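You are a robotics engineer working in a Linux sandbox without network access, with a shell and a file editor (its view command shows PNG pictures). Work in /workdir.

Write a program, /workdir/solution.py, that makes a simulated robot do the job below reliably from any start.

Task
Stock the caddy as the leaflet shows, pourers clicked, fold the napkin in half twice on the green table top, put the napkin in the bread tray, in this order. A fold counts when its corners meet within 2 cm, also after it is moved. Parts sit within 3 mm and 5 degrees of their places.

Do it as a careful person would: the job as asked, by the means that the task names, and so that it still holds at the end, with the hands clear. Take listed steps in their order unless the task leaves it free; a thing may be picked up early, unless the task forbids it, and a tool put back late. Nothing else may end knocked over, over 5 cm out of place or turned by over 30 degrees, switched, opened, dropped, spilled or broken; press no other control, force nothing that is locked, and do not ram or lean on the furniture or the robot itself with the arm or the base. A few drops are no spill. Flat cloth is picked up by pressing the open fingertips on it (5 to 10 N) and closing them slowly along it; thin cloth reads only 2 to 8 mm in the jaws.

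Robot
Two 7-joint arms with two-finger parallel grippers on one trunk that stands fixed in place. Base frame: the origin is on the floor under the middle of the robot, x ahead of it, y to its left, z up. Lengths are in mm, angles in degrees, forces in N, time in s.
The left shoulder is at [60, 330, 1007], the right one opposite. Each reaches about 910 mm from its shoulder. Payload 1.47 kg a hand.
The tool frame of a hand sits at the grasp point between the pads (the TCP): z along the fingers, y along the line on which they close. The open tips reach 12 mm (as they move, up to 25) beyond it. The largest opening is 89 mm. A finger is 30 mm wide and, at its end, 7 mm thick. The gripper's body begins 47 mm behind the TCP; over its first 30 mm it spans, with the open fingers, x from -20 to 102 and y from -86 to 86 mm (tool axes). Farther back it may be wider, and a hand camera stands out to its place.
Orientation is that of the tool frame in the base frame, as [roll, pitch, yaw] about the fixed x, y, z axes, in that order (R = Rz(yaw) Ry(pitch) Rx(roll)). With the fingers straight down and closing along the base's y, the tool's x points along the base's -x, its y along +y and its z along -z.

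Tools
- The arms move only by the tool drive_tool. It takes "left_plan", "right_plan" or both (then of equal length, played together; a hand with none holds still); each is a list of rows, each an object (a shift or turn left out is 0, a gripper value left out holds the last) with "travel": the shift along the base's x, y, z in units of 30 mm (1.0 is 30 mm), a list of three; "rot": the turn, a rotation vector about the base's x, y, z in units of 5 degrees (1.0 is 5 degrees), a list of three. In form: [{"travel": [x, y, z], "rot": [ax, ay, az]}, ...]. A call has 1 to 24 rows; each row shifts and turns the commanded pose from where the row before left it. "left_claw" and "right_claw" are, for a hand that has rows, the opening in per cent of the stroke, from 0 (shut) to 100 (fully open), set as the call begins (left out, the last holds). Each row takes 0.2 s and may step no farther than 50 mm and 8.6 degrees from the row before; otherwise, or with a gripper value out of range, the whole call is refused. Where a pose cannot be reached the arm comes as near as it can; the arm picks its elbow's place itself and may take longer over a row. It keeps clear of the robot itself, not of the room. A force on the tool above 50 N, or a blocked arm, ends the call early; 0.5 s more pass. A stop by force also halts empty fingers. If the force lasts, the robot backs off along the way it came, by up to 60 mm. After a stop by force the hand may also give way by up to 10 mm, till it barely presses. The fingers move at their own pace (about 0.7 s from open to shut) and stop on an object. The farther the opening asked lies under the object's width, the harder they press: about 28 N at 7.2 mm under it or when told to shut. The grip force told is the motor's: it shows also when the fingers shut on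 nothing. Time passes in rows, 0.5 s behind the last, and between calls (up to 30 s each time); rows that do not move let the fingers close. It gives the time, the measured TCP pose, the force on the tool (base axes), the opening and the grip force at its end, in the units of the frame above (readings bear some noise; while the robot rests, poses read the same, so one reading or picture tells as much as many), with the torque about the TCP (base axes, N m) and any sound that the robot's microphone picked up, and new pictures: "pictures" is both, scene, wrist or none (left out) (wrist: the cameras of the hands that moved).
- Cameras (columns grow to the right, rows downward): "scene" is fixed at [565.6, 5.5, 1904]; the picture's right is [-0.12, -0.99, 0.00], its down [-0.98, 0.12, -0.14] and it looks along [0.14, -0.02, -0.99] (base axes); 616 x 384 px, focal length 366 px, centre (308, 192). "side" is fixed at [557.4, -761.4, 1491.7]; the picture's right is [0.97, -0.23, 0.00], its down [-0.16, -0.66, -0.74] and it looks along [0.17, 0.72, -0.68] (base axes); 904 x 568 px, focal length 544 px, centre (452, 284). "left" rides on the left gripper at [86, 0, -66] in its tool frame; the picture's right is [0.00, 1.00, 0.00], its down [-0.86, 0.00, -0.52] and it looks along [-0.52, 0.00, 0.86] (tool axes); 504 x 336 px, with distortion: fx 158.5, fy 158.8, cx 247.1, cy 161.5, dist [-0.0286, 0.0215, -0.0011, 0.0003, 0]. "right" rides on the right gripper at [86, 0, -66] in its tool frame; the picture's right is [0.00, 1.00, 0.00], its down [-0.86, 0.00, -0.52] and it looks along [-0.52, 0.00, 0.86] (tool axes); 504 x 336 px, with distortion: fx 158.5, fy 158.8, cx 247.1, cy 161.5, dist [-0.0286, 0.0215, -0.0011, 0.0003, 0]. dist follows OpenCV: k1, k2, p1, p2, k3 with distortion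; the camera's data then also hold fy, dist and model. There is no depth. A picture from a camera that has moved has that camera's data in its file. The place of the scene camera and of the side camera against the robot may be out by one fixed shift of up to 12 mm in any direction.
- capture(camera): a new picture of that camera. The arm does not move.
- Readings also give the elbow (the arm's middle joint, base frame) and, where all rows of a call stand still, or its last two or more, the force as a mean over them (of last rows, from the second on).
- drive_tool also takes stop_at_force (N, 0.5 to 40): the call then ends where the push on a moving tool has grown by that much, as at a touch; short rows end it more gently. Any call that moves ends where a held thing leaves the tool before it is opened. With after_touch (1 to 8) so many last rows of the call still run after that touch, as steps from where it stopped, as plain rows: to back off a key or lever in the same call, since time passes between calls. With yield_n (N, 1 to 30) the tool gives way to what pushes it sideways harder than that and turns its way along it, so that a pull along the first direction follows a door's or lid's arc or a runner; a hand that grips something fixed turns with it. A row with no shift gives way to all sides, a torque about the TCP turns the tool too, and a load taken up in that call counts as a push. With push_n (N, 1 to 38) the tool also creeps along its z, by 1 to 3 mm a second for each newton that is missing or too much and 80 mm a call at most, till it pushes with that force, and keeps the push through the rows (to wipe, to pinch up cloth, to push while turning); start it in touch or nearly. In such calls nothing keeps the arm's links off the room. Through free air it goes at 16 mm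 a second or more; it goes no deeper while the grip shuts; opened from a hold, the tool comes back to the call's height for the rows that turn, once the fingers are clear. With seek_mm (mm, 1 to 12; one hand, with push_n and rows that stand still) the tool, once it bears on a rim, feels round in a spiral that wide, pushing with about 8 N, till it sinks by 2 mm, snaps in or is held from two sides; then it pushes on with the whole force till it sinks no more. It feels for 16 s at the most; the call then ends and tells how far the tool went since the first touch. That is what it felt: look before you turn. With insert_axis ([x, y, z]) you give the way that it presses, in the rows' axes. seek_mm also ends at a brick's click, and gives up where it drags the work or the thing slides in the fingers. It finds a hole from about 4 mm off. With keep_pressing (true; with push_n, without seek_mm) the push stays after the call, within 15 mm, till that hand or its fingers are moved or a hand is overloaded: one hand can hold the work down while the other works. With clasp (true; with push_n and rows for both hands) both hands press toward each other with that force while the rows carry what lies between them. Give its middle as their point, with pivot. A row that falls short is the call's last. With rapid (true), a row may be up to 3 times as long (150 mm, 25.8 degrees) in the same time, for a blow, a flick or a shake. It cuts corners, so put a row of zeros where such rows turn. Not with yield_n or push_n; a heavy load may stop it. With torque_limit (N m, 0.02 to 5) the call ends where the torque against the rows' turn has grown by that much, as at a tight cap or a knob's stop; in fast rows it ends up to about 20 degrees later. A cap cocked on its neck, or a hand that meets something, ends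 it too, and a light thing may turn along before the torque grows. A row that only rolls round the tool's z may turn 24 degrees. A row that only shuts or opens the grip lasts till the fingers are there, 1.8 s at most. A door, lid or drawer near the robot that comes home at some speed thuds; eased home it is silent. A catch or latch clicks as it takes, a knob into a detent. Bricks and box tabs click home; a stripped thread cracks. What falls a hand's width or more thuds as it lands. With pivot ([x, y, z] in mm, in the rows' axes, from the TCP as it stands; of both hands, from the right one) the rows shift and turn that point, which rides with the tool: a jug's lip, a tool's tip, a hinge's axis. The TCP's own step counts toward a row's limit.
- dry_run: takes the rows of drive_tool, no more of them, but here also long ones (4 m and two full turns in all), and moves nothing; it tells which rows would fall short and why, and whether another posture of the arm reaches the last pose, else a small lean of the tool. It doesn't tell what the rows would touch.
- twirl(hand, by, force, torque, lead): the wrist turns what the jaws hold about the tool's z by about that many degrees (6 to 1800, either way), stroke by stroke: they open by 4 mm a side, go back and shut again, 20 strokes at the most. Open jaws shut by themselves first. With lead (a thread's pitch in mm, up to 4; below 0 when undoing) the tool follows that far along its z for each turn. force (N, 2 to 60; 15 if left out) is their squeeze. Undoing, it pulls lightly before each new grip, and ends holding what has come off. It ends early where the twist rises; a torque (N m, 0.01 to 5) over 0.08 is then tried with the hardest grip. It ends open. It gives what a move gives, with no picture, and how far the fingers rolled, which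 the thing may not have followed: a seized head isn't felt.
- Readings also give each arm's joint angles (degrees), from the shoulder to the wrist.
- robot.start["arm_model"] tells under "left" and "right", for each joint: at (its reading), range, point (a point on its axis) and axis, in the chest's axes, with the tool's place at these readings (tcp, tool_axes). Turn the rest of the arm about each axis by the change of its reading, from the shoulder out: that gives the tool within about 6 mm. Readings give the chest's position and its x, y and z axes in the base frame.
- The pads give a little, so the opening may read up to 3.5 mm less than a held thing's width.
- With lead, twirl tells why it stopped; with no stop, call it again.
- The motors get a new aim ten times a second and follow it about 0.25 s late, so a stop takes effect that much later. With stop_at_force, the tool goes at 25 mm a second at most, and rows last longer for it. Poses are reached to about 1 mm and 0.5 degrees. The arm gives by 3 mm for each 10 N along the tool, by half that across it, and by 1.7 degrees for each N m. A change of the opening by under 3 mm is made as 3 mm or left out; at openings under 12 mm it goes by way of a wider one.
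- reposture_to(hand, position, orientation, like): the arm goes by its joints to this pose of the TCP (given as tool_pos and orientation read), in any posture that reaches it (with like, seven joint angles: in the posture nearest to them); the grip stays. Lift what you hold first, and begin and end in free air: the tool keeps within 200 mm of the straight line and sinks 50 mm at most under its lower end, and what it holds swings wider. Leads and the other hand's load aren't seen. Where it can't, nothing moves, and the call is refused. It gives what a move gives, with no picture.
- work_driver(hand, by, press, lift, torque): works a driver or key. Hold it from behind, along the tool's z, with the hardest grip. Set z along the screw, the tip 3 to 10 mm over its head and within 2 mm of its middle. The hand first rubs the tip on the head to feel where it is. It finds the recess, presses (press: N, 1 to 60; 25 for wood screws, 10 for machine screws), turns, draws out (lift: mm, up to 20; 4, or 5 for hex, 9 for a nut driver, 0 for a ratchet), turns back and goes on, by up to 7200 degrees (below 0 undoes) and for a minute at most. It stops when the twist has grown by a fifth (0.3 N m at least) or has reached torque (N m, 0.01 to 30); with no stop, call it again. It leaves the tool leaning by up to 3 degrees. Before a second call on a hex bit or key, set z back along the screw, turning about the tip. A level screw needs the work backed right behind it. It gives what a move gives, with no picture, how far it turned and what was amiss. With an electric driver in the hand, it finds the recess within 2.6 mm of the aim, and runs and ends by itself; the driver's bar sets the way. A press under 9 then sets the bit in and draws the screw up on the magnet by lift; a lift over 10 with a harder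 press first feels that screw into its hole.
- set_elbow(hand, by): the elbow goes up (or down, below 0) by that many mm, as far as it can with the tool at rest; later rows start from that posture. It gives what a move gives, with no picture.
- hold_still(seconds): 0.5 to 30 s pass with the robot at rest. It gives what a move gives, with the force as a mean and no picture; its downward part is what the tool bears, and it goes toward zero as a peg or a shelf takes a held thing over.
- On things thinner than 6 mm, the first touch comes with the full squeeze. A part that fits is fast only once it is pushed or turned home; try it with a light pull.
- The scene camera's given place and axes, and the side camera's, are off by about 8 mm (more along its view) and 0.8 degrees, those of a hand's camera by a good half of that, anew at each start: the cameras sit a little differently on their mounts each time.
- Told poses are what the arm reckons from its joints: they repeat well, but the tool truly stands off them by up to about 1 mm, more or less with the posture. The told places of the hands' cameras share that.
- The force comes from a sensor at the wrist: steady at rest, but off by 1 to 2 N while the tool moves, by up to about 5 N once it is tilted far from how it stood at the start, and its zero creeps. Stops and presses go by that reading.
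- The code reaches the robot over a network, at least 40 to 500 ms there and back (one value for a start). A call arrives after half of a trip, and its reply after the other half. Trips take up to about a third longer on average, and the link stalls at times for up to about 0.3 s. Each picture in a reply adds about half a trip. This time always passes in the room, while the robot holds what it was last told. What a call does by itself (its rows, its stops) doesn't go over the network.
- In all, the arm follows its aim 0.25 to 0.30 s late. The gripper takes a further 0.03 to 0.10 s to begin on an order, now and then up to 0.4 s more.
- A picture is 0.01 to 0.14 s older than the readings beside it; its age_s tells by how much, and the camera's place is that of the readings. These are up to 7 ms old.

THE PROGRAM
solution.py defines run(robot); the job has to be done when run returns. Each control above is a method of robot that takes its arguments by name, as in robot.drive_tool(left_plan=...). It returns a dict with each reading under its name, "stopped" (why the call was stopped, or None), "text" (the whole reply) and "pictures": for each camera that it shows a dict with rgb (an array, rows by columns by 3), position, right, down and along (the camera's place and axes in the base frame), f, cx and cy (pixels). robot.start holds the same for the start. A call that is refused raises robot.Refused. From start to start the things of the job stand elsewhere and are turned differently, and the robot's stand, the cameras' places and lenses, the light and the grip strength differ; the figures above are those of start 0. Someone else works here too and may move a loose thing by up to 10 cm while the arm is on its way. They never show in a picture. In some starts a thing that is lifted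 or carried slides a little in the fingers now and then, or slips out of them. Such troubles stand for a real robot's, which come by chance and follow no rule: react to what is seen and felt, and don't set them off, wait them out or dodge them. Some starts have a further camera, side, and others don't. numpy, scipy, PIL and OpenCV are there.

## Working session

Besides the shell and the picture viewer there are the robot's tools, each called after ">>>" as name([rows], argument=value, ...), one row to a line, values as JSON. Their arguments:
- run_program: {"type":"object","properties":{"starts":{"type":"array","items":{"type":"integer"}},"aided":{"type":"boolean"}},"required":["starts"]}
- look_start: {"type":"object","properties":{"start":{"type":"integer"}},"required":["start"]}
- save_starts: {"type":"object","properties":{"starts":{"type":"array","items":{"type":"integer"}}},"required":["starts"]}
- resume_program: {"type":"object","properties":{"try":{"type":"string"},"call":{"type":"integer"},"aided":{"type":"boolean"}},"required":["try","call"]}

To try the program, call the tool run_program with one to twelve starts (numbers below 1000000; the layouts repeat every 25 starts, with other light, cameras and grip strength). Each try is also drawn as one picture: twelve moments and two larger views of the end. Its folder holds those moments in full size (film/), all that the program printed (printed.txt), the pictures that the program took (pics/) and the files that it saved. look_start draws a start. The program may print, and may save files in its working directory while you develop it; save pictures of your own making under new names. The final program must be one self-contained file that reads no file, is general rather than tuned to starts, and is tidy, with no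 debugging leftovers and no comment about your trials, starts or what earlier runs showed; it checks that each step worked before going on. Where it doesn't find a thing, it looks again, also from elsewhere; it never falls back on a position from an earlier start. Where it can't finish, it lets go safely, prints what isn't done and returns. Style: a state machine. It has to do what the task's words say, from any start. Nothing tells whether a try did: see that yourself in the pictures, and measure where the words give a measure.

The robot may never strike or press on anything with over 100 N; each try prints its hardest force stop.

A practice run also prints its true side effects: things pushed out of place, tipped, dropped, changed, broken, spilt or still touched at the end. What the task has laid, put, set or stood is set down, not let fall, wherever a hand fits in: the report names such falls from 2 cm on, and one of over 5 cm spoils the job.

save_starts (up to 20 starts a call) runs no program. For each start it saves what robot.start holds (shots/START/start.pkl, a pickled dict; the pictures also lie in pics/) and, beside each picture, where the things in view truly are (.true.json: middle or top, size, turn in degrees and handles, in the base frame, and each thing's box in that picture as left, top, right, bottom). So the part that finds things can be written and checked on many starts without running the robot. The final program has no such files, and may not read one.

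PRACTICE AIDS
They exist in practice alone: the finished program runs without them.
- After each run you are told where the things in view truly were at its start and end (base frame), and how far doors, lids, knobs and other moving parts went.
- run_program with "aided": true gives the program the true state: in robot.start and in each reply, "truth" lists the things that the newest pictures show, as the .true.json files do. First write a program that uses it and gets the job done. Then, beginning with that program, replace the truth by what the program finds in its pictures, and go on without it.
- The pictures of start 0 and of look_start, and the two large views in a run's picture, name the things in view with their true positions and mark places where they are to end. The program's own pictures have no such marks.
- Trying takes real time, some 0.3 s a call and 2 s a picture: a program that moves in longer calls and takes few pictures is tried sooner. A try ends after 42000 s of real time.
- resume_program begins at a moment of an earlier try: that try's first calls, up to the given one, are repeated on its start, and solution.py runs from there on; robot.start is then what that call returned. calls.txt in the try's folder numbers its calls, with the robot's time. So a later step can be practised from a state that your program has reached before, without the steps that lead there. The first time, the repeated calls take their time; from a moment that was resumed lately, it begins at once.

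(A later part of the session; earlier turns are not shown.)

```bash
cd /workdir; ls; ls dev runs | head -150; wc -l src/*.py dev/_t.py
```

```text
dev
pics
runs
shots
solution.py
src
start0
view
dev:
_fold.py
_t.py
base.py
build.sh
cal.pkl
cal2.pkl
clean_a.py
dups.py
e1.py
e2.py
e3.py
e4.py
e5.py
e6.py
gaps.py
hook.py
ikm.py
keep_on.py
kin.py
lay.py
leaf.py
lib.py
m2.py
mkfold.py
mont.py
nap.py
only_napkin.py
ov.py
pick.py
rel.py
show.py
slideset.py
slidetest.py
smoke.py
t.py
v.py
v0.py
variants.py

runs:
003_start0
004_start0
005_start18
006_start0
007_start15
007_start20
007_start24
007_start9
008_start15
008_start20
008_start24
008_start9
009_start3
009_start9
010_start0
010_start1
010_start14
010_start2
010_start5
010_start8
011_start10
011_start11
011_start12
011_start3
011_start4
011_start6
011_start7
011_start9
012_start11
012_start13
012_start16
012_start17
012_start18
012_start19
012_start21
012_start22
012_start36
012_start61
013_start11
013_start12
013_start13
013_start17
013_start19
013_start22
013_start3
013_start61
014_start15
014_start2
014_start20
014_start23
014_start24
014_start34
014_start40
014_start45
014_start49
014_start9
015_start11
015_start12
015_start13
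015_start16
015_start18
015_start19
015_start21
015_start22
015_start3
015_start4
015_start61
015_start7
016_start25
016_start26
016_start27
016_start30
016_start31
016_start33
016_start35
016_start38
016_start39
016_start42
016_start48
016_start70
017_start50
017_start51
017_start52
017_start53
017_start54
017_start55
017_start56
017_start57
017_start58
017_start59
017_start60
017_start62
019_start55
019_start63
019_start64
019_start65
019_start66
019_start67
019_start68
019_start69
019_start71
019_start72
019_start73
019_start74
020_start75
020_start76
020_start77
020_start78
020_start79
  102 src/a_geometry.py
  118 src/b_things.py
  432 src/c_vision.py
  156 src/d_arms.py
  111 src/e_plan.py
   77 src/e_right.py
  338 src/f_caddy.py
  104 src/g_cloth.py
  322 src/h_napkin.py
   25 src/i_run.py
   61 dev/_t.py
 1846 total
```

```bash
cd /workdir; cat src/a_geometry.py src/b_things.py
```

```text
"""Stocks the cruet caddy, folds the napkin twice and lays it in the bread tray.

Lengths are in mm, angles in degrees, forces in N, all in the robot's base frame.
Everything is found with the two hand cameras, which are first calibrated on the caddy.
"""
import itertools
import math
from collections import Counter
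from dataclasses import dataclass
from functools import cached_property

import cv2
import numpy as np
from scipy.ndimage import map_coordinates
from scipy.optimize import least_squares
from scipy.spatial import cKDTree
from scipy.spatial.transform import Rotation


class Trouble(Exception):
    """A step that could not be done."""


# ---------------------------------------------------------------- geometry

UP = np.array([0.0, 0.0, 1.0])


def vec(*values):
    return np.hstack(values).astype(float)


def unit(v):
    return v / np.maximum(np.linalg.norm(v, axis=-1, keepdims=True), 1e-12)


def spin(axis, degrees):
    return Rotation.from_euler(axis, degrees, degrees=True).as_matrix()


def towards(heading):
    return spin("z", heading)[:, 0]


def bearing(v):
    return math.degrees(math.atan2(v[1], v[0]))


def wrap(angle, period=360.0):
    return (angle + period / 2) % period - period / 2


def turn_between(a, b):
    """The rotation vector that takes the orientation a to b."""
    return Rotation.from_matrix(b @ a.T).as_rotvec(degrees=True)


def circle(count):
    angles = np.linspace(0, 2 * np.pi, count, endpoint=False)
    return np.column_stack([np.cos(angles), np.sin(angles), np.zeros(count)])


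class Pose:
    def __init__(self, p, R=None):
        self.p = np.array(p, float)
        self.R = np.eye(3) if R is None else R

    def __matmul__(self, other):
        return Pose(self.apply(other.p), self.R @ other.R)

    def inverse(self):
        return Pose(-self.p @ self.R, self.R.T)

    def apply(self, points):
        return np.asarray(points, float) @ self.R.T + self.p

    def local(self, points):
        return (np.asarray(points, float) - self.p) @ self.R

    def shifted(self, by):
        return Pose(self.p + by, self.R)

    def at_height(self, z):
        return Pose(vec(self.p[:2], z), self.R)

    def blend(self, other, share):
        part = Rotation.from_rotvec(share * turn_between(self.R, other.R), degrees=True)
        return Pose(self.p + share * (other.p - self.p), part.as_matrix() @ self.R)

    @property
    def yaw(self):
        return bearing(self.R[:, 0])

    @property
    def lean(self):
        return math.degrees(math.acos(np.clip(self.R[2, 2], -1, 1)))


def standing(p, yaw=0.0):
    return Pose(p, spin("z", yaw))


# ---------------------------------------------------------------- the things

@dataclass(frozen=True)
class Shape:
    """A part with its foot at the origin and its axis along z."""
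    pieces: tuple          # convex turned pieces, each a run of (radius, z)
    width: float = 0.0     # across the jaws
    grip_low: float = 0.0  # the lowest point of the pads, above the foot
    plate: tuple = ()      # half thickness, half width, lower z, upper z

    @property
    def height(self):
        return self.plate[3] if self.plate else self.pieces[-1][-1][1]

    @property
    def radius(self):
        return self.width / 2 if self.plate else max(r for piece in self.pieces for r, _ in piece)

    def hulls(self):
        """The corners of each convex piece."""
        hulls = [np.vstack([r * circle(40) + z * UP for r, z in piece]) for piece in self.pieces]
        if self.plate:
            x, y, low, high = self.plate
            hulls.append(np.array(list(itertools.product((-x, x), (-y, y), (low, high))), float))
        return hulls

    def skin(self, spacing=7.0):
        """Points spread over the surface."""
        def span(low, high):
            return np.linspace(low, high, 2 + int((high - low) / spacing))

        points = [list(itertools.product(span(-x, x), span(-y, y), span(low, high)))
                  for x, y, low, high in [self.plate] * bool(self.plate)]
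        for piece in self.pieces:
            radii, heights = zip(*piece)
            rings = [(np.interp(z, heights, radii), z) for z in span(heights[0], heights[-1])]
            rings += [(r, heights[-1]) for r in span(0, radii[-1])[:-1]]
            points += [r * circle(4 + int(2 * np.pi * r / spacing)) + z * UP for r, z in rings]
        return np.vstack(points)


BOTTLE = Shape((((22.5, 0), (22.5, 62), (21, 68), (17.5, 75), (12, 81), (7.5, 84)),
                ((7.5, 84), (7.5, 100))), 45, 22)
SHAKER = Shape((((17, 0), (18, 2), (18, 44), (15, 54), (15, 62), (11, 65)),), 36, 18.5)
SHAPES = {
    "number stand": Shape((((17, 0), (17, 14), (9, 20)), ((6, 20), (6, 120))), 12, 58),
    "table number": Shape((((10.5, 0), (10.5, 18)),), 44, 20, plate=(6.9, 21.8, 18, 58)),
    "oil bottle": BOTTLE,
    "vinegar bottle": BOTTLE,
    "pourer": Shape((((12, 0), (12, 15)), ((4.5, 15), (2.8, 40))), 24, 2),
    "toothpick pot": Shape((((15, 0), (15, 36)), ((8, 36), (8, 55))), 30, 18),
    "toothpick cover": Shape((((18, 0), (18, 33)),), 36, 6),
    "salt shaker": SHAKER,
    "pepper shaker": SHAKER,
}

CADDY_SIZE = vec(124, 190, 22)
WELL_DEPTH = 14.0
WELLS = {                  # x away from the lettered side, y, radius
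    "back left": (28, 60, 23.3), "back middle": (28, 0, 17.8), "back right": (28, -60, 23.3),
    "front left": (-33, 60, 18.8), "front middle": (-33, 0, 15.8), "front right": (-33, -60, 18.8),
}


@dataclass(frozen=True)
class Step:
    kind: str
    well: str
    onto: str = ""         # the part in that well that takes this one
    depth: float = WELL_DEPTH
    clicks: bool = False


LEAFLET = (
    Step("number stand", "back middle"),
    Step("table number", "back middle", "number stand", 18),
    Step("oil bottle", "back left"),
    Step("vinegar bottle", "back right"),
    Step("pourer", "back left", "oil bottle", 10, clicks=True),
    Step("pourer", "back right", "vinegar bottle", 10, clicks=True),
    Step("toothpick pot", "front middle"),
    Step("toothpick cover", "front middle", "toothpick pot", 27),
    Step("salt shaker", "front left"),
    Step("pepper shaker", "front right"),
)


@dataclass(eq=False)
class Part:
    kind: str
    pose: Pose
    seated: bool = False

    @property
    def shape(self):
        return SHAPES[self.kind]

    @property
    def top(self):
        return self.pose.apply(self.shape.height * UP)

    def hulls(self):
        return [self.pose.apply(hull) for hull in self.shape.hulls()]

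    def skin(self):
        return self.pose.apply(self.shape.skin())


def over_caddy(caddy, part):
    return (np.abs(caddy.local(part.pose.p)[:2]) < CADDY_SIZE[:2] / 2).all()


def caddy_skin(caddy):
    """Points on the top of the caddy, whose pose is the middle of that top."""
    x, y = CADDY_SIZE[:2] / 2
    return caddy.apply(list(itertools.product(np.linspace(-x, x, 14), np.linspace(-y, y, 20), (0,))))
```

```bash
cd /workdir; cat src/c_vision.py
```

```text
# ---------------------------------------------------------------- pictures

# log(R/G), log(B/G) and log(G) against the table's green, and the spread of each
COLOURS = {
    "green": ((0.0, 0.0, -0.1), (0.07, 0.07, 0.30)),
    "yellow": ((0.37, -1.0, 0.15), (0.10, 0.30, 0.35)),
    "red": ((0.72, 0.17, -1.0), (0.20, 0.10, 0.40)),
    "blue": ((-0.25, 0.62, -0.6), (0.20, 0.17, 0.35)),
    "wood": ((0.54, -0.25, -0.3), (0.11, 0.11, 0.40)),
    "white": ((0.22, 0.13, 0.30), (0.07, 0.07, 0.35)),
    "black": ((0.17, 0.12, -1.1), (0.10, 0.10, 0.35)),
}


def sample(image, pixels):
    pixels = np.asarray(pixels, np.float32)
    return cv2.remap(image, pixels[..., 0], pixels[..., 1], cv2.INTER_LINEAR, borderMode=cv2.BORDER_REPLICATE)


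def disc(radius):
    size = 2 * int(round(radius)) + 1
    return cv2.getStructuringElement(cv2.MORPH_ELLIPSE, (size, size))


def box_corners(middle, half):
    return middle + half * np.array(list(itertools.product((-1, 1), repeat=3)))


class View:
    """A hand camera's picture. The mount is that camera's shift and turn against its told pose."""

    def __init__(self, picture, mount, tool, gap):
        u, _, vt = np.linalg.svd(np.column_stack([picture["right"], picture["down"], picture["along"]]))
        self.told = Pose(picture["position"], u @ vt)
        self.focal = vec(picture["f"], picture.get("fy", picture["f"]))
        self.centre = vec(picture["cx"], picture["cy"]) - 0.5
        self.dist = np.array(picture.get("dist", np.zeros(5)), float)
        self.tool, self.gap = tool, gap
        self.set_mount(mount)
        rgb = np.asarray(picture["rgb"], np.float32) + 4
        self.size = vec(rgb.shape[1], rgb.shape[0])
        red, green, blue = cv2.split(rgb)
        table = (green > 1.05 * red) & (green > 1.03 * blue) & (green > 50)
        self.tone = rgb / np.median(rgb[table] if table.any() else rgb.reshape(-1, 3), axis=0)

    def set_mount(self, mount):
        self.pose = self.told @ Pose(mount[:3], Rotation.from_rotvec(mount[3:], degrees=True).as_matrix())

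    @cached_property
    def colours(self):
        """For each colour, how surely each pixel has it."""
        red, green, blue = cv2.split(np.log(cv2.GaussianBlur(self.tone, (0, 0), 0.6)))
        shade = np.dstack([red - green, blue - green, green])
        odds = [(1 + (((shade - np.float32(mean)) / np.float32(spread)) ** 2).sum(2) / 4) ** -4
                for mean, spread in COLOURS.values()]
        return dict(zip(COLOURS, odds / sum(odds)))

    def colour(self, names):
        return sum(self.colours[name] for name in names.split())

    @cached_property
    def contrast(self):
        """Brightness and two colour differences, in which edges are sought."""
        red, green, blue = cv2.split(self.tone)
        return np.dstack([green, 2 * (red - green), 2 * (blue - green)])

    @cached_property
    def grain(self):
        """The direction and the clearness of the edge at each pixel, whichever of its sides is the lighter."""
        smooth = cv2.GaussianBlur(np.sqrt(self.tone), (0, 0), 0.8)
        x, y = cv2.Sobel(smooth, -1, 1, 0), cv2.Sobel(smooth, -1, 0, 1)
        xx, xy, yy = (x * x).sum(2), (x * y).sum(2), (y * y).sum(2)
        return np.dstack([xx - yy, 2 * xy]) / (xx + yy + 0.0225)[..., None]

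    def project(self, points):
        local = self.pose.local(points)
        depth = np.maximum(local[..., 2], 0.3 * np.linalg.norm(local, axis=-1))
        x, y = local[..., 0] / depth, local[..., 1] / depth
        k1, k2, p1, p2, k3 = self.dist
        rr = x * x + y * y
        gain = 1 + rr * (k1 + rr * (k2 + rr * k3))
        return self.centre + self.focal * np.stack([x * gain + 2 * p1 * x * y + p2 * (rr + 2 * x * x),
                                                    y * gain + p1 * (rr + 2 * y * y) + 2 * p2 * x * y], -1)

    def across(self, points, ways):
        """The picture's directions across lines that run those ways."""
        return unit(self.project(points + ways) - self.project(points))[:, ::-1] * (1, -1)

    def inside(self, pixels, margin=3):
        return ((pixels > margin) & (pixels < self.size - 1 - margin)).all(-1)

    def cover(self, hulls, grow=0):
        """The pixels that those convex bodies take up."""
        mask = np.zeros(self.tone.shape[:2], np.uint8)
        for hull in hulls:
            cv2.fillConvexPoly(mask, cv2.convexHull(np.round(self.project(hull) * 8).astype(np.int32)), 1, shift=3)
        return cv2.dilate(mask, disc(grow)) > 0

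    def hand(self):
        """The pixels that the camera's own hand takes up."""
        return self.cover([self.tool.apply(box_corners(middle, half))
                           for middle, half in zip(*hand_boxes(self.gap)) if abs(middle[0]) < 1 and middle[2] > -100], 3)

    def hidden(self, parts):
        return self.hand() | self.cover([hull for part in parts for hull in part.hulls()], 2)

    def rim(self, hulls):
        """Points on the outline of a group of convex bodies, and the outward direction in the picture at each."""
        rings = []
        for hull in hulls:
            pixels = self.project(hull).astype(np.float32)
            order = cv2.convexHull(pixels, returnPoints=False).ravel()
            rings.append((hull[np.r_[order, order[0]]], pixels[np.r_[order, order[0]]]))
        points, normals = [], []
        for ring, pixels in rings:
            length = np.r_[0, np.cumsum(np.linalg.norm(np.diff(pixels, axis=0), axis=1))]
            stops = np.linspace(0, length[-1], int(np.clip(length[-1] / 1.5, 16, 120)), endpoint=False)
            spots = np.column_stack([np.interp(stops, length, column) for column in ring.T])
            here = self.project(spots)
            outward = unit(np.roll(here, -1, 0) - np.roll(here, 1, 0))[:, ::-1] * (1, -1)
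            free = [all(cv2.pointPolygonTest(other, tuple(pixel), False) < 0 for _, other in rings if other is not pixels)
                    for pixel in here + 1.5 * outward]
            points.append(spots[free])
            normals.append(outward[free])
        return np.vstack(points), np.vstack(normals)

    def edges(self, pixels, normals, reach):
        """The clearest edge across each pixel, within reach: where it lies and how strong it is."""
        steps = np.arange(-reach - 1, reach + 1.01, 0.25)
        lines = pixels[:, None] + steps[:, None] * normals[:, None]
        sideways = (normals[:, ::-1] * (1, -1))[:, None]
        profile = sum(sample(self.contrast, lines + k * sideways) for k in (-0.8, 0, 0.8)) / 3
        slope = np.linalg.norm(profile[:, 6:] - profile[:, :-6], axis=2)
        steps = steps[3:-3]
        peaks = (slope[:, 1:-1] >= slope[:, :-2]) & (slope[:, 1:-1] > slope[:, 2:])
        merit = peaks * np.sqrt(slope[:, 1:-1]) * np.exp(-0.5 * (steps[1:-1] / reach) ** 2)
        best, rows = merit.argmax(1) + 1, np.arange(len(pixels))
        before, peak, after = (slope[rows, best + k] for k in (-1, 0, 1))
        fine = np.clip((before - after) / np.minimum(before - 2 * peak + after, -1e-9), -1, 1) / 8
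        return pixels + (steps[best] + fine)[:, None] * normals, peak * peaks.any(1)


def fit_edges(sights, place, start, spread, reaches):
    """Draws a model's edges onto those of the pictures.

    A sight is a view, the pixels to leave out, and a function that gives the edges seen of a model at a pose,
    as points and directions across them. place(x) gives that pose for each sight. The unknowns x keep near
    their start by their spread. Returns x, the number of edge points that agree and the number in sight.
    """
    x = np.array(start, float)
    for reach in reaches:
        matches, strong = [], []
        for (view, mask, trace), pose in zip(sights, place(x)):
            points, normals = trace(view, pose)
            pixels = view.project(points)
            clear = view.inside(pixels) & (sample(mask.view(np.uint8), pixels[None])[0] == 0)
            found, strength = view.edges(pixels, normals, reach)
            weight = np.clip(strength / 0.15 - 0.3, 0, 1)
            matches.append((view, pose.local(points[clear]), found[clear], (normals * weight[:, None])[clear]))
            strong += list(weight[clear] > 0.2)

        def misfit(y):
            return np.concatenate([((view.project(moved.apply(points)) - found) * across).sum(1)
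                                   for (view, points, found, across), moved in zip(matches, place(y))]
                                  + [0.3 * (y - start) / spread])

        result = least_squares(misfit, x, loss="cauchy", f_scale=max(0.3, reach / 5), max_nfev=12, xtol=1e-5)
        x = result.x
    return x, int(np.sum(np.abs(result.fun[:-len(x)])[strong] < 0.8)) if strong else 0, len(strong)


class Chart:
    """A grid over a level stretch, onto which pictures are laid."""

    def __init__(self, low, high, cell):
        self.cell = cell
        self.grid = np.stack(np.meshgrid(*(np.arange(a, b, cell) for a, b in zip(low, high))), -1)

    def lay(self, view, image, z):
        pixels = view.project(np.dstack([self.grid, np.full(self.grid.shape[:2], z)]))
        return sample(np.float32(image), pixels) * view.inside(pixels)

    def place(self, cells):
        return self.grid[0, 0] + self.cell * np.asarray(cells, float)

    def cells(self, points):
        return (points[..., :2] - self.grid[0, 0]) / self.cell


# ---------------------------------------------------------------- finding the caddy

# Straight runs of a finger's outline, from the middle of its pad's front edge, in the tool's axes.
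FINGER_OUTLINE = (((-15, 0.6, -30), (-15, 0.6, -3)), ((-12, 0.6, 0), (12, 0.6, 0)),
                  ((15, 3, 0.2), (15, 7, 0.2)), ((15, 8, -2), (15, 8, -10)))


def caddy_edges(view, caddy):
    """The rims of the wells, and those edges of the top that stand out against the table."""
    ring = circle(36)
    points = [vec(x, y, 0) + r * ring for x, y, r in WELLS.values()]
    outward = [ring] * len(WELLS)
    eye, half = caddy.local(view.pose.p), CADDY_SIZE * (0.5, 0.5, 0)
    for side in (vec(1, 0, 0), vec(-1, 0, 0), vec(0, 1, 0), vec(0, -1, 0)):
        drop = 0 if side @ (eye - side * half) < 0 else CADDY_SIZE[2]
        points.append((side + np.outer(np.linspace(-0.9, 0.9, 24), np.cross(UP, side))) * (half + 0.3) - drop * UP)
        outward.append(np.tile(side, (24, 1)))
    points, outward = caddy.apply(np.vstack(points)), np.vstack(outward) @ caddy.R.T
    return points, view.across(points, np.cross(UP, outward))


def finger_edges(view, tool):
    """The outline of the fingertips."""
    corner = vec(0, view.gap / 2, tip_reach(view.gap))
    runs = [np.linspace(a, b, 12) + corner for a, b in FINGER_OUTLINE]
    points = np.vstack([run * (1, side, 1) for run in runs for side in (1, -1)])
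    ways = np.vstack([np.tile(unit(run[-1] - run[0]) * (1, side, 1), (len(run), 1)) for run in runs for side in (1, -1)])
    return tool.apply(points), view.across(tool.apply(points), ways @ tool.R.T)


def fit_caddy(view, caddy, parts=(), reaches=(4, 2.5, 1.5)):
    """The caddy's pose near the given one, the edge points that agree and those that could be seen."""
    def place(x):
        return [standing(caddy.p + vec(x[:2], 0), caddy.yaw + x[2])]
    x, agree, seen = fit_edges([(view, view.hidden(parts), caddy_edges)], place, np.zeros(3), vec(3, 3, 2), reaches)
    return place(x)[0], agree, seen


def wooden_blocks(view, z, chart):
    """The middle, the short and the long side and the short side's heading of each wide wooden patch."""
    wood = np.uint8(chart.lay(view, view.colour("wood"), z) > 0.5)
    wood = cv2.morphologyEx(cv2.morphologyEx(wood, cv2.MORPH_CLOSE, disc(12 / chart.cell)),
                            cv2.MORPH_OPEN, disc(25 / chart.cell))
    for contour in cv2.findContours(wood, cv2.RETR_EXTERNAL, cv2.CHAIN_APPROX_NONE)[0]:
        middle, (a, b), angle = cv2.minAreaRect(contour)
        yield chart.place(middle), min(a, b) * chart.cell, max(a, b) * chart.cell, angle + 90 * (a > b)


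def find_caddy(view, z, parts=(), z_known=True):
    """The caddy's pose from one picture, or None. Where z is only a guess, the caddy's size corrects it."""
    best, most = None, 80
    for middle, short, long, heading in wooden_blocks(view, z, Chart((380, -700), (1100, 500), 2.0)):
        scale = CADDY_SIZE[1] / long
        if abs(math.log(scale)) < 0.3 and 0.55 < short / long < 0.85:
            top = view.pose.p + (1 if z_known else scale) * (vec(middle, z) - view.pose.p)
            for yaw in (heading, heading + 180):
                caddy, agree, _ = fit_caddy(view, standing(top, yaw), parts, (5, 3, 2, 1.5))
                if agree > most:
                    best, most = caddy, agree
    return best


def track_caddy(view, caddy, parts):
    """The caddy's pose now, sought ever farther from where it stood; None if the picture doesn't settle it."""
    def fit(start):
        moved = [Part(part.kind, start @ caddy.inverse() @ part.pose) if part.seated else part for part in parts]
        return fit_caddy(view, start, moved)

    pose, agree, seen = fit(caddy)
    if seen < 60:
        return None
    if agree < 0.8 * seen:
        shifts = np.vstack([np.zeros(3), 5 * circle(6), 11 * circle(12)])
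        pose, agree, seen = max((fit(caddy.shifted(shift)) for shift in shifts), key=lambda result: result[1])
    return pose if agree > max(0.65 * seen, 55) else find_caddy(view, caddy.p[2], parts)


def calibrate(views, caddy, spread):
    """Fits the camera's mount to the caddy, whose x, y, z and yaw are free by their spread, and to the fingers."""
    def place(x):
        for view in views:
            view.set_mount(x[:6])
        return [standing(caddy.p + x[6:9], caddy.yaw + x[9])] * len(views) + [view.tool for view in views]

    sights, spread = [(view, view.hand(), caddy_edges) for view in views], vec(5, 5, 8, 0.6, 0.6, 0.6, spread)
    x = fit_edges(sights, place, np.zeros(10), spread, (6, 5, 4, 2.5))[0]
    sights += [(view, view.cover([]), finger_edges) for view in views]
    x, agree, seen = fit_edges(sights, place, x, spread, (6, 5, 4, 2.5, 2, 1.5))
    return x[:6], place(x)[0], agree / max(seen, 1)


# ---------------------------------------------------------------- finding the parts

# In the order in which they are sought: slices of each part as z, radius and the colours that may cover it.
MARKS = {
    "oil bottle": ((6, 21, "yellow"), (55, 21, "yellow"), (95, 7, "yellow")),
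    "vinegar bottle": ((6, 21, "red"), (55, 21, "red"), (95, 7, "red")),
    "toothpick pot": ((4, 14, "blue"), (20, 14, "blue"), (33, 14, "blue wood")),
    "table number": ((5, 9, "wood"), (25, 7, "wood"), (54, 7, "wood")),
    "salt shaker": ((5, 17, "white"), (35, 17, "white"), (62, 13, "white")),
    "pepper shaker": ((5, 17, "black white"), (35, 17, "black white"), (62, 13, "white")),
    "number stand": ((17, 14, "white"), (119, 5, "white")),
    "toothpick cover": ((33, 16, "white"),),
    "pourer": ((3, 11, "black"), (13, 11, "black white")),
}
# Glossy flanks mirror the table and toothpicks are ragged, so only these pieces show a clean outline.
CLEAN_PIECES = {
    "number stand": Shape((((17, 14), (9, 20)), ((5.6, 119), (5.6, 120)))),
    "toothpick cover": Shape((((17.2, 32), (17.2, 33)),)),
    "toothpick pot": Shape((((15, 0), (15, 36)),)),
    "pepper shaker": Shape((((15, 55), (15, 62), (11, 65)),)),
    "vinegar bottle": Shape((((20.5, 0), (22, 45), (22, 62), (20.5, 68), (17, 75), (7.5, 84)), BOTTLE.pieces[1])),
}


def in_front(view, part, others):
    """Those of the others that may hide the part."""
    def distance(thing):
        return np.linalg.norm((thing.pose.p - view.pose.p)[:2])
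    return [other for other in others if other is not part
            and other.top[2] > part.pose.p[2] + 30 and distance(other) < distance(part) + 10]


def fit_part(views, part, others, spread=(3, 3, 0.01), reaches=(4, 2.5, 1.5, 1.5)):
    """The part's pose near its present one, and the share of its outline that the pictures bear out."""
    hulls = CLEAN_PIECES.get(part.kind, part.shape).hulls()

    def place(x):
        return [Pose(part.pose.p + x[:3], spin("z", x[3]) @ part.pose.R)] * len(views)

    def trace(view, pose):
        return view.rim([pose.apply(hull) for hull in hulls])

    x, agree, seen = fit_edges([(view, view.hidden(in_front(view, part, others)), trace) for view in views], place,
                               np.zeros(4), vec(spread, 10 if part.shape.plate else 0.01), reaches)
    return place(x)[0], agree / max(seen, 20)


def likeness(view, part, others, names=None):
    """The share of the part's place in the picture that has those colours, or its own; None if little shows."""
    marks = MARKS[part.kind]
    hulls = [part.pose.apply(hull) for hull in CLEAN_PIECES.get(part.kind, part.shape).hulls()]
    mask = view.cover(hulls) & ~view.hidden(in_front(view, part, others))
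    return view.colour(names or marks[len(marks) // 2][2])[mask].mean() if mask.sum() > 60 else None


def grip_likeness(first, view, shape, held):
    """How well the edges of a held part lie as they did in the first picture, up to 1."""
    skin = shape.skin(0.7)
    skin = skin[np.abs(skin[:, 1]) < shape.width / 2 - 1.5] * vec(1.04, 1, 1)
    skin = skin[np.argsort(np.linalg.norm((first.tool @ held).apply(skin) - first.pose.p, axis=1))]
    pixels, nearest = np.unique(np.round(first.project((first.tool @ held).apply(skin))), axis=0, return_index=True)
    slides = np.array(list(itertools.product((-0.8, 0, 0.8), (0,), (0, -1, -2))))
    before = sample(first.grain, pixels[None])
    after = sample(view.grain, view.project((view.tool @ held).apply(skin[nearest] + slides[:, None])))
    return np.max((after * before).sum((1, 2)) / np.sqrt((after ** 2).sum((1, 2)) * (before ** 2).sum() + 1e-9))


def open_ground(view, table, known):
    """The pixels in which a loose part may be sought: not the hand, not a known part, nothing large."""
    scale = view.focal[0] / (view.pose.p[2] - table)
    large = cv2.morphologyEx(np.uint8(view.colour("green") < 0.5), cv2.MORPH_OPEN, disc(42 * scale))
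    return ~view.hidden(known) & (cv2.dilate(large, disc(2)) == 0)


def darkness(views, part):
    """The share of black among the black and white of a part's lower flank."""
    black = white = 1.0
    for view in views:
        flank = view.cover([part.pose.apply(15 * circle(16) + 4 * UP)]) & ~view.hand()
        black += view.colour("black")[flank].sum()
        white += view.colour("white")[flank].sum() / 2
    return black / (black + white)


def candidates(views, grounds, kind, table, chart):
    """The places at which the pictures agree best on an upright part of that kind, with their scores."""
    score = 0
    for z, radius, names in MARKS[kind]:
        kernel = np.float32(disc(radius / chart.cell))
        votes, voters = (cv2.filter2D(sum(chart.lay(view, vote(view) * ground, table + z)
                                          for view, ground in zip(views, grounds)), -1, kernel / kernel.sum())
                         for vote in (lambda view: 2 * view.colour(names) - 1, lambda view: 1))
        score = score + votes / (voters + 0.7) / len(MARKS[kind])
    for _ in range(3):
        _, best, _, cell = cv2.minMaxLoc(score)
        if best > 0.15:
            yield best, vec(chart.place(cell), table)
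        score = score * (np.linalg.norm(chart.grid - chart.place(cell), axis=2) > 25)


def find_upright(views, grounds, kind, levels, chart, others):
    """The part of that kind that stands at one of those levels, or None."""
    best, most = None, 1.05
    for score, place in itertools.chain(*(candidates(views, grounds, kind, level, chart) for level in levels)):
        part = Part(kind, standing(place))
        if part.shape.plate:
            part = max((Part(kind, standing(place, yaw)) for yaw in range(-90, 90, 10)),
                       key=lambda turned: sum(likeness(view, turned, others) or 0 for view in views))
        part.pose, share = fit_part(views, part, others)
        if part.shape is SHAKER and (darkness(views, part) > 0.25) != (kind == "pepper shaker"):
            continue
        if score + 1.5 * share > most:
            best, most = part, score + 1.5 * share
    return best


def survey(views, caddy, wanted, known):
    """Finds upright parts of the wanted kinds on the table. A kind that isn't seen is left out."""
    table, chart = caddy.p[2] - CADDY_SIZE[2], Chart((440, -660), (1000, 300), 3.0)
    grounds = [open_ground(view, table, known) for view in views]
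    found = []
    for kind in sorted(wanted, key=list(MARKS).index):
        part = find_upright(views, grounds, kind, [table], chart, known + found)
        if part and not over_caddy(caddy, part):
            found.append(part)
            grounds = [ground & ~view.cover(part.hulls(), 2) for view, ground in zip(views, grounds)]
    return found


def find_on_caddy(views, caddy, kind, known):
    """The part of that kind that stands on the caddy's top or in a well, or None."""
    chart = Chart(caddy.p[:2] - CADDY_SIZE[:2] / 2 - 15, caddy.p[:2] + CADDY_SIZE[:2] / 2 + 15, 3.0)
    part = find_upright(views, [~view.hidden(known) for view in views], kind,
                        [caddy.p[2], caddy.p[2] - WELL_DEPTH], chart, known)
    return part if part and over_caddy(caddy, part) else None


def bare_spots(views, table, known, centre):
    """A few places with bare table round them, the roomiest first, at an easy distance from the centre."""
    chart = Chart((440, -660), (1000, 300), 6.0)
    clear = [~view.hidden(known) for view in views]
    green, seen = (sum(chart.lay(view, vote(view) * mask, table) for view, mask in zip(views, clear))
                   for vote in (lambda view: view.colour("green"), lambda view: 1))
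    room = cv2.distanceTransform(np.uint8(green > 0.5 * seen + 0.1), cv2.DIST_L2, 5) * chart.cell
    worth = np.minimum(room, 90) - np.maximum(np.abs(np.linalg.norm(chart.grid - centre[:2], axis=2) - 590) - 30, 0)
    spots = []
    while len(spots) < 5 and worth.max() > 35:
        spots.append(vec(chart.place(cv2.minMaxLoc(worth)[3]), table))
        worth = worth * (np.linalg.norm(chart.grid - spots[-1][:2], axis=2) > 50)
    return spots
```

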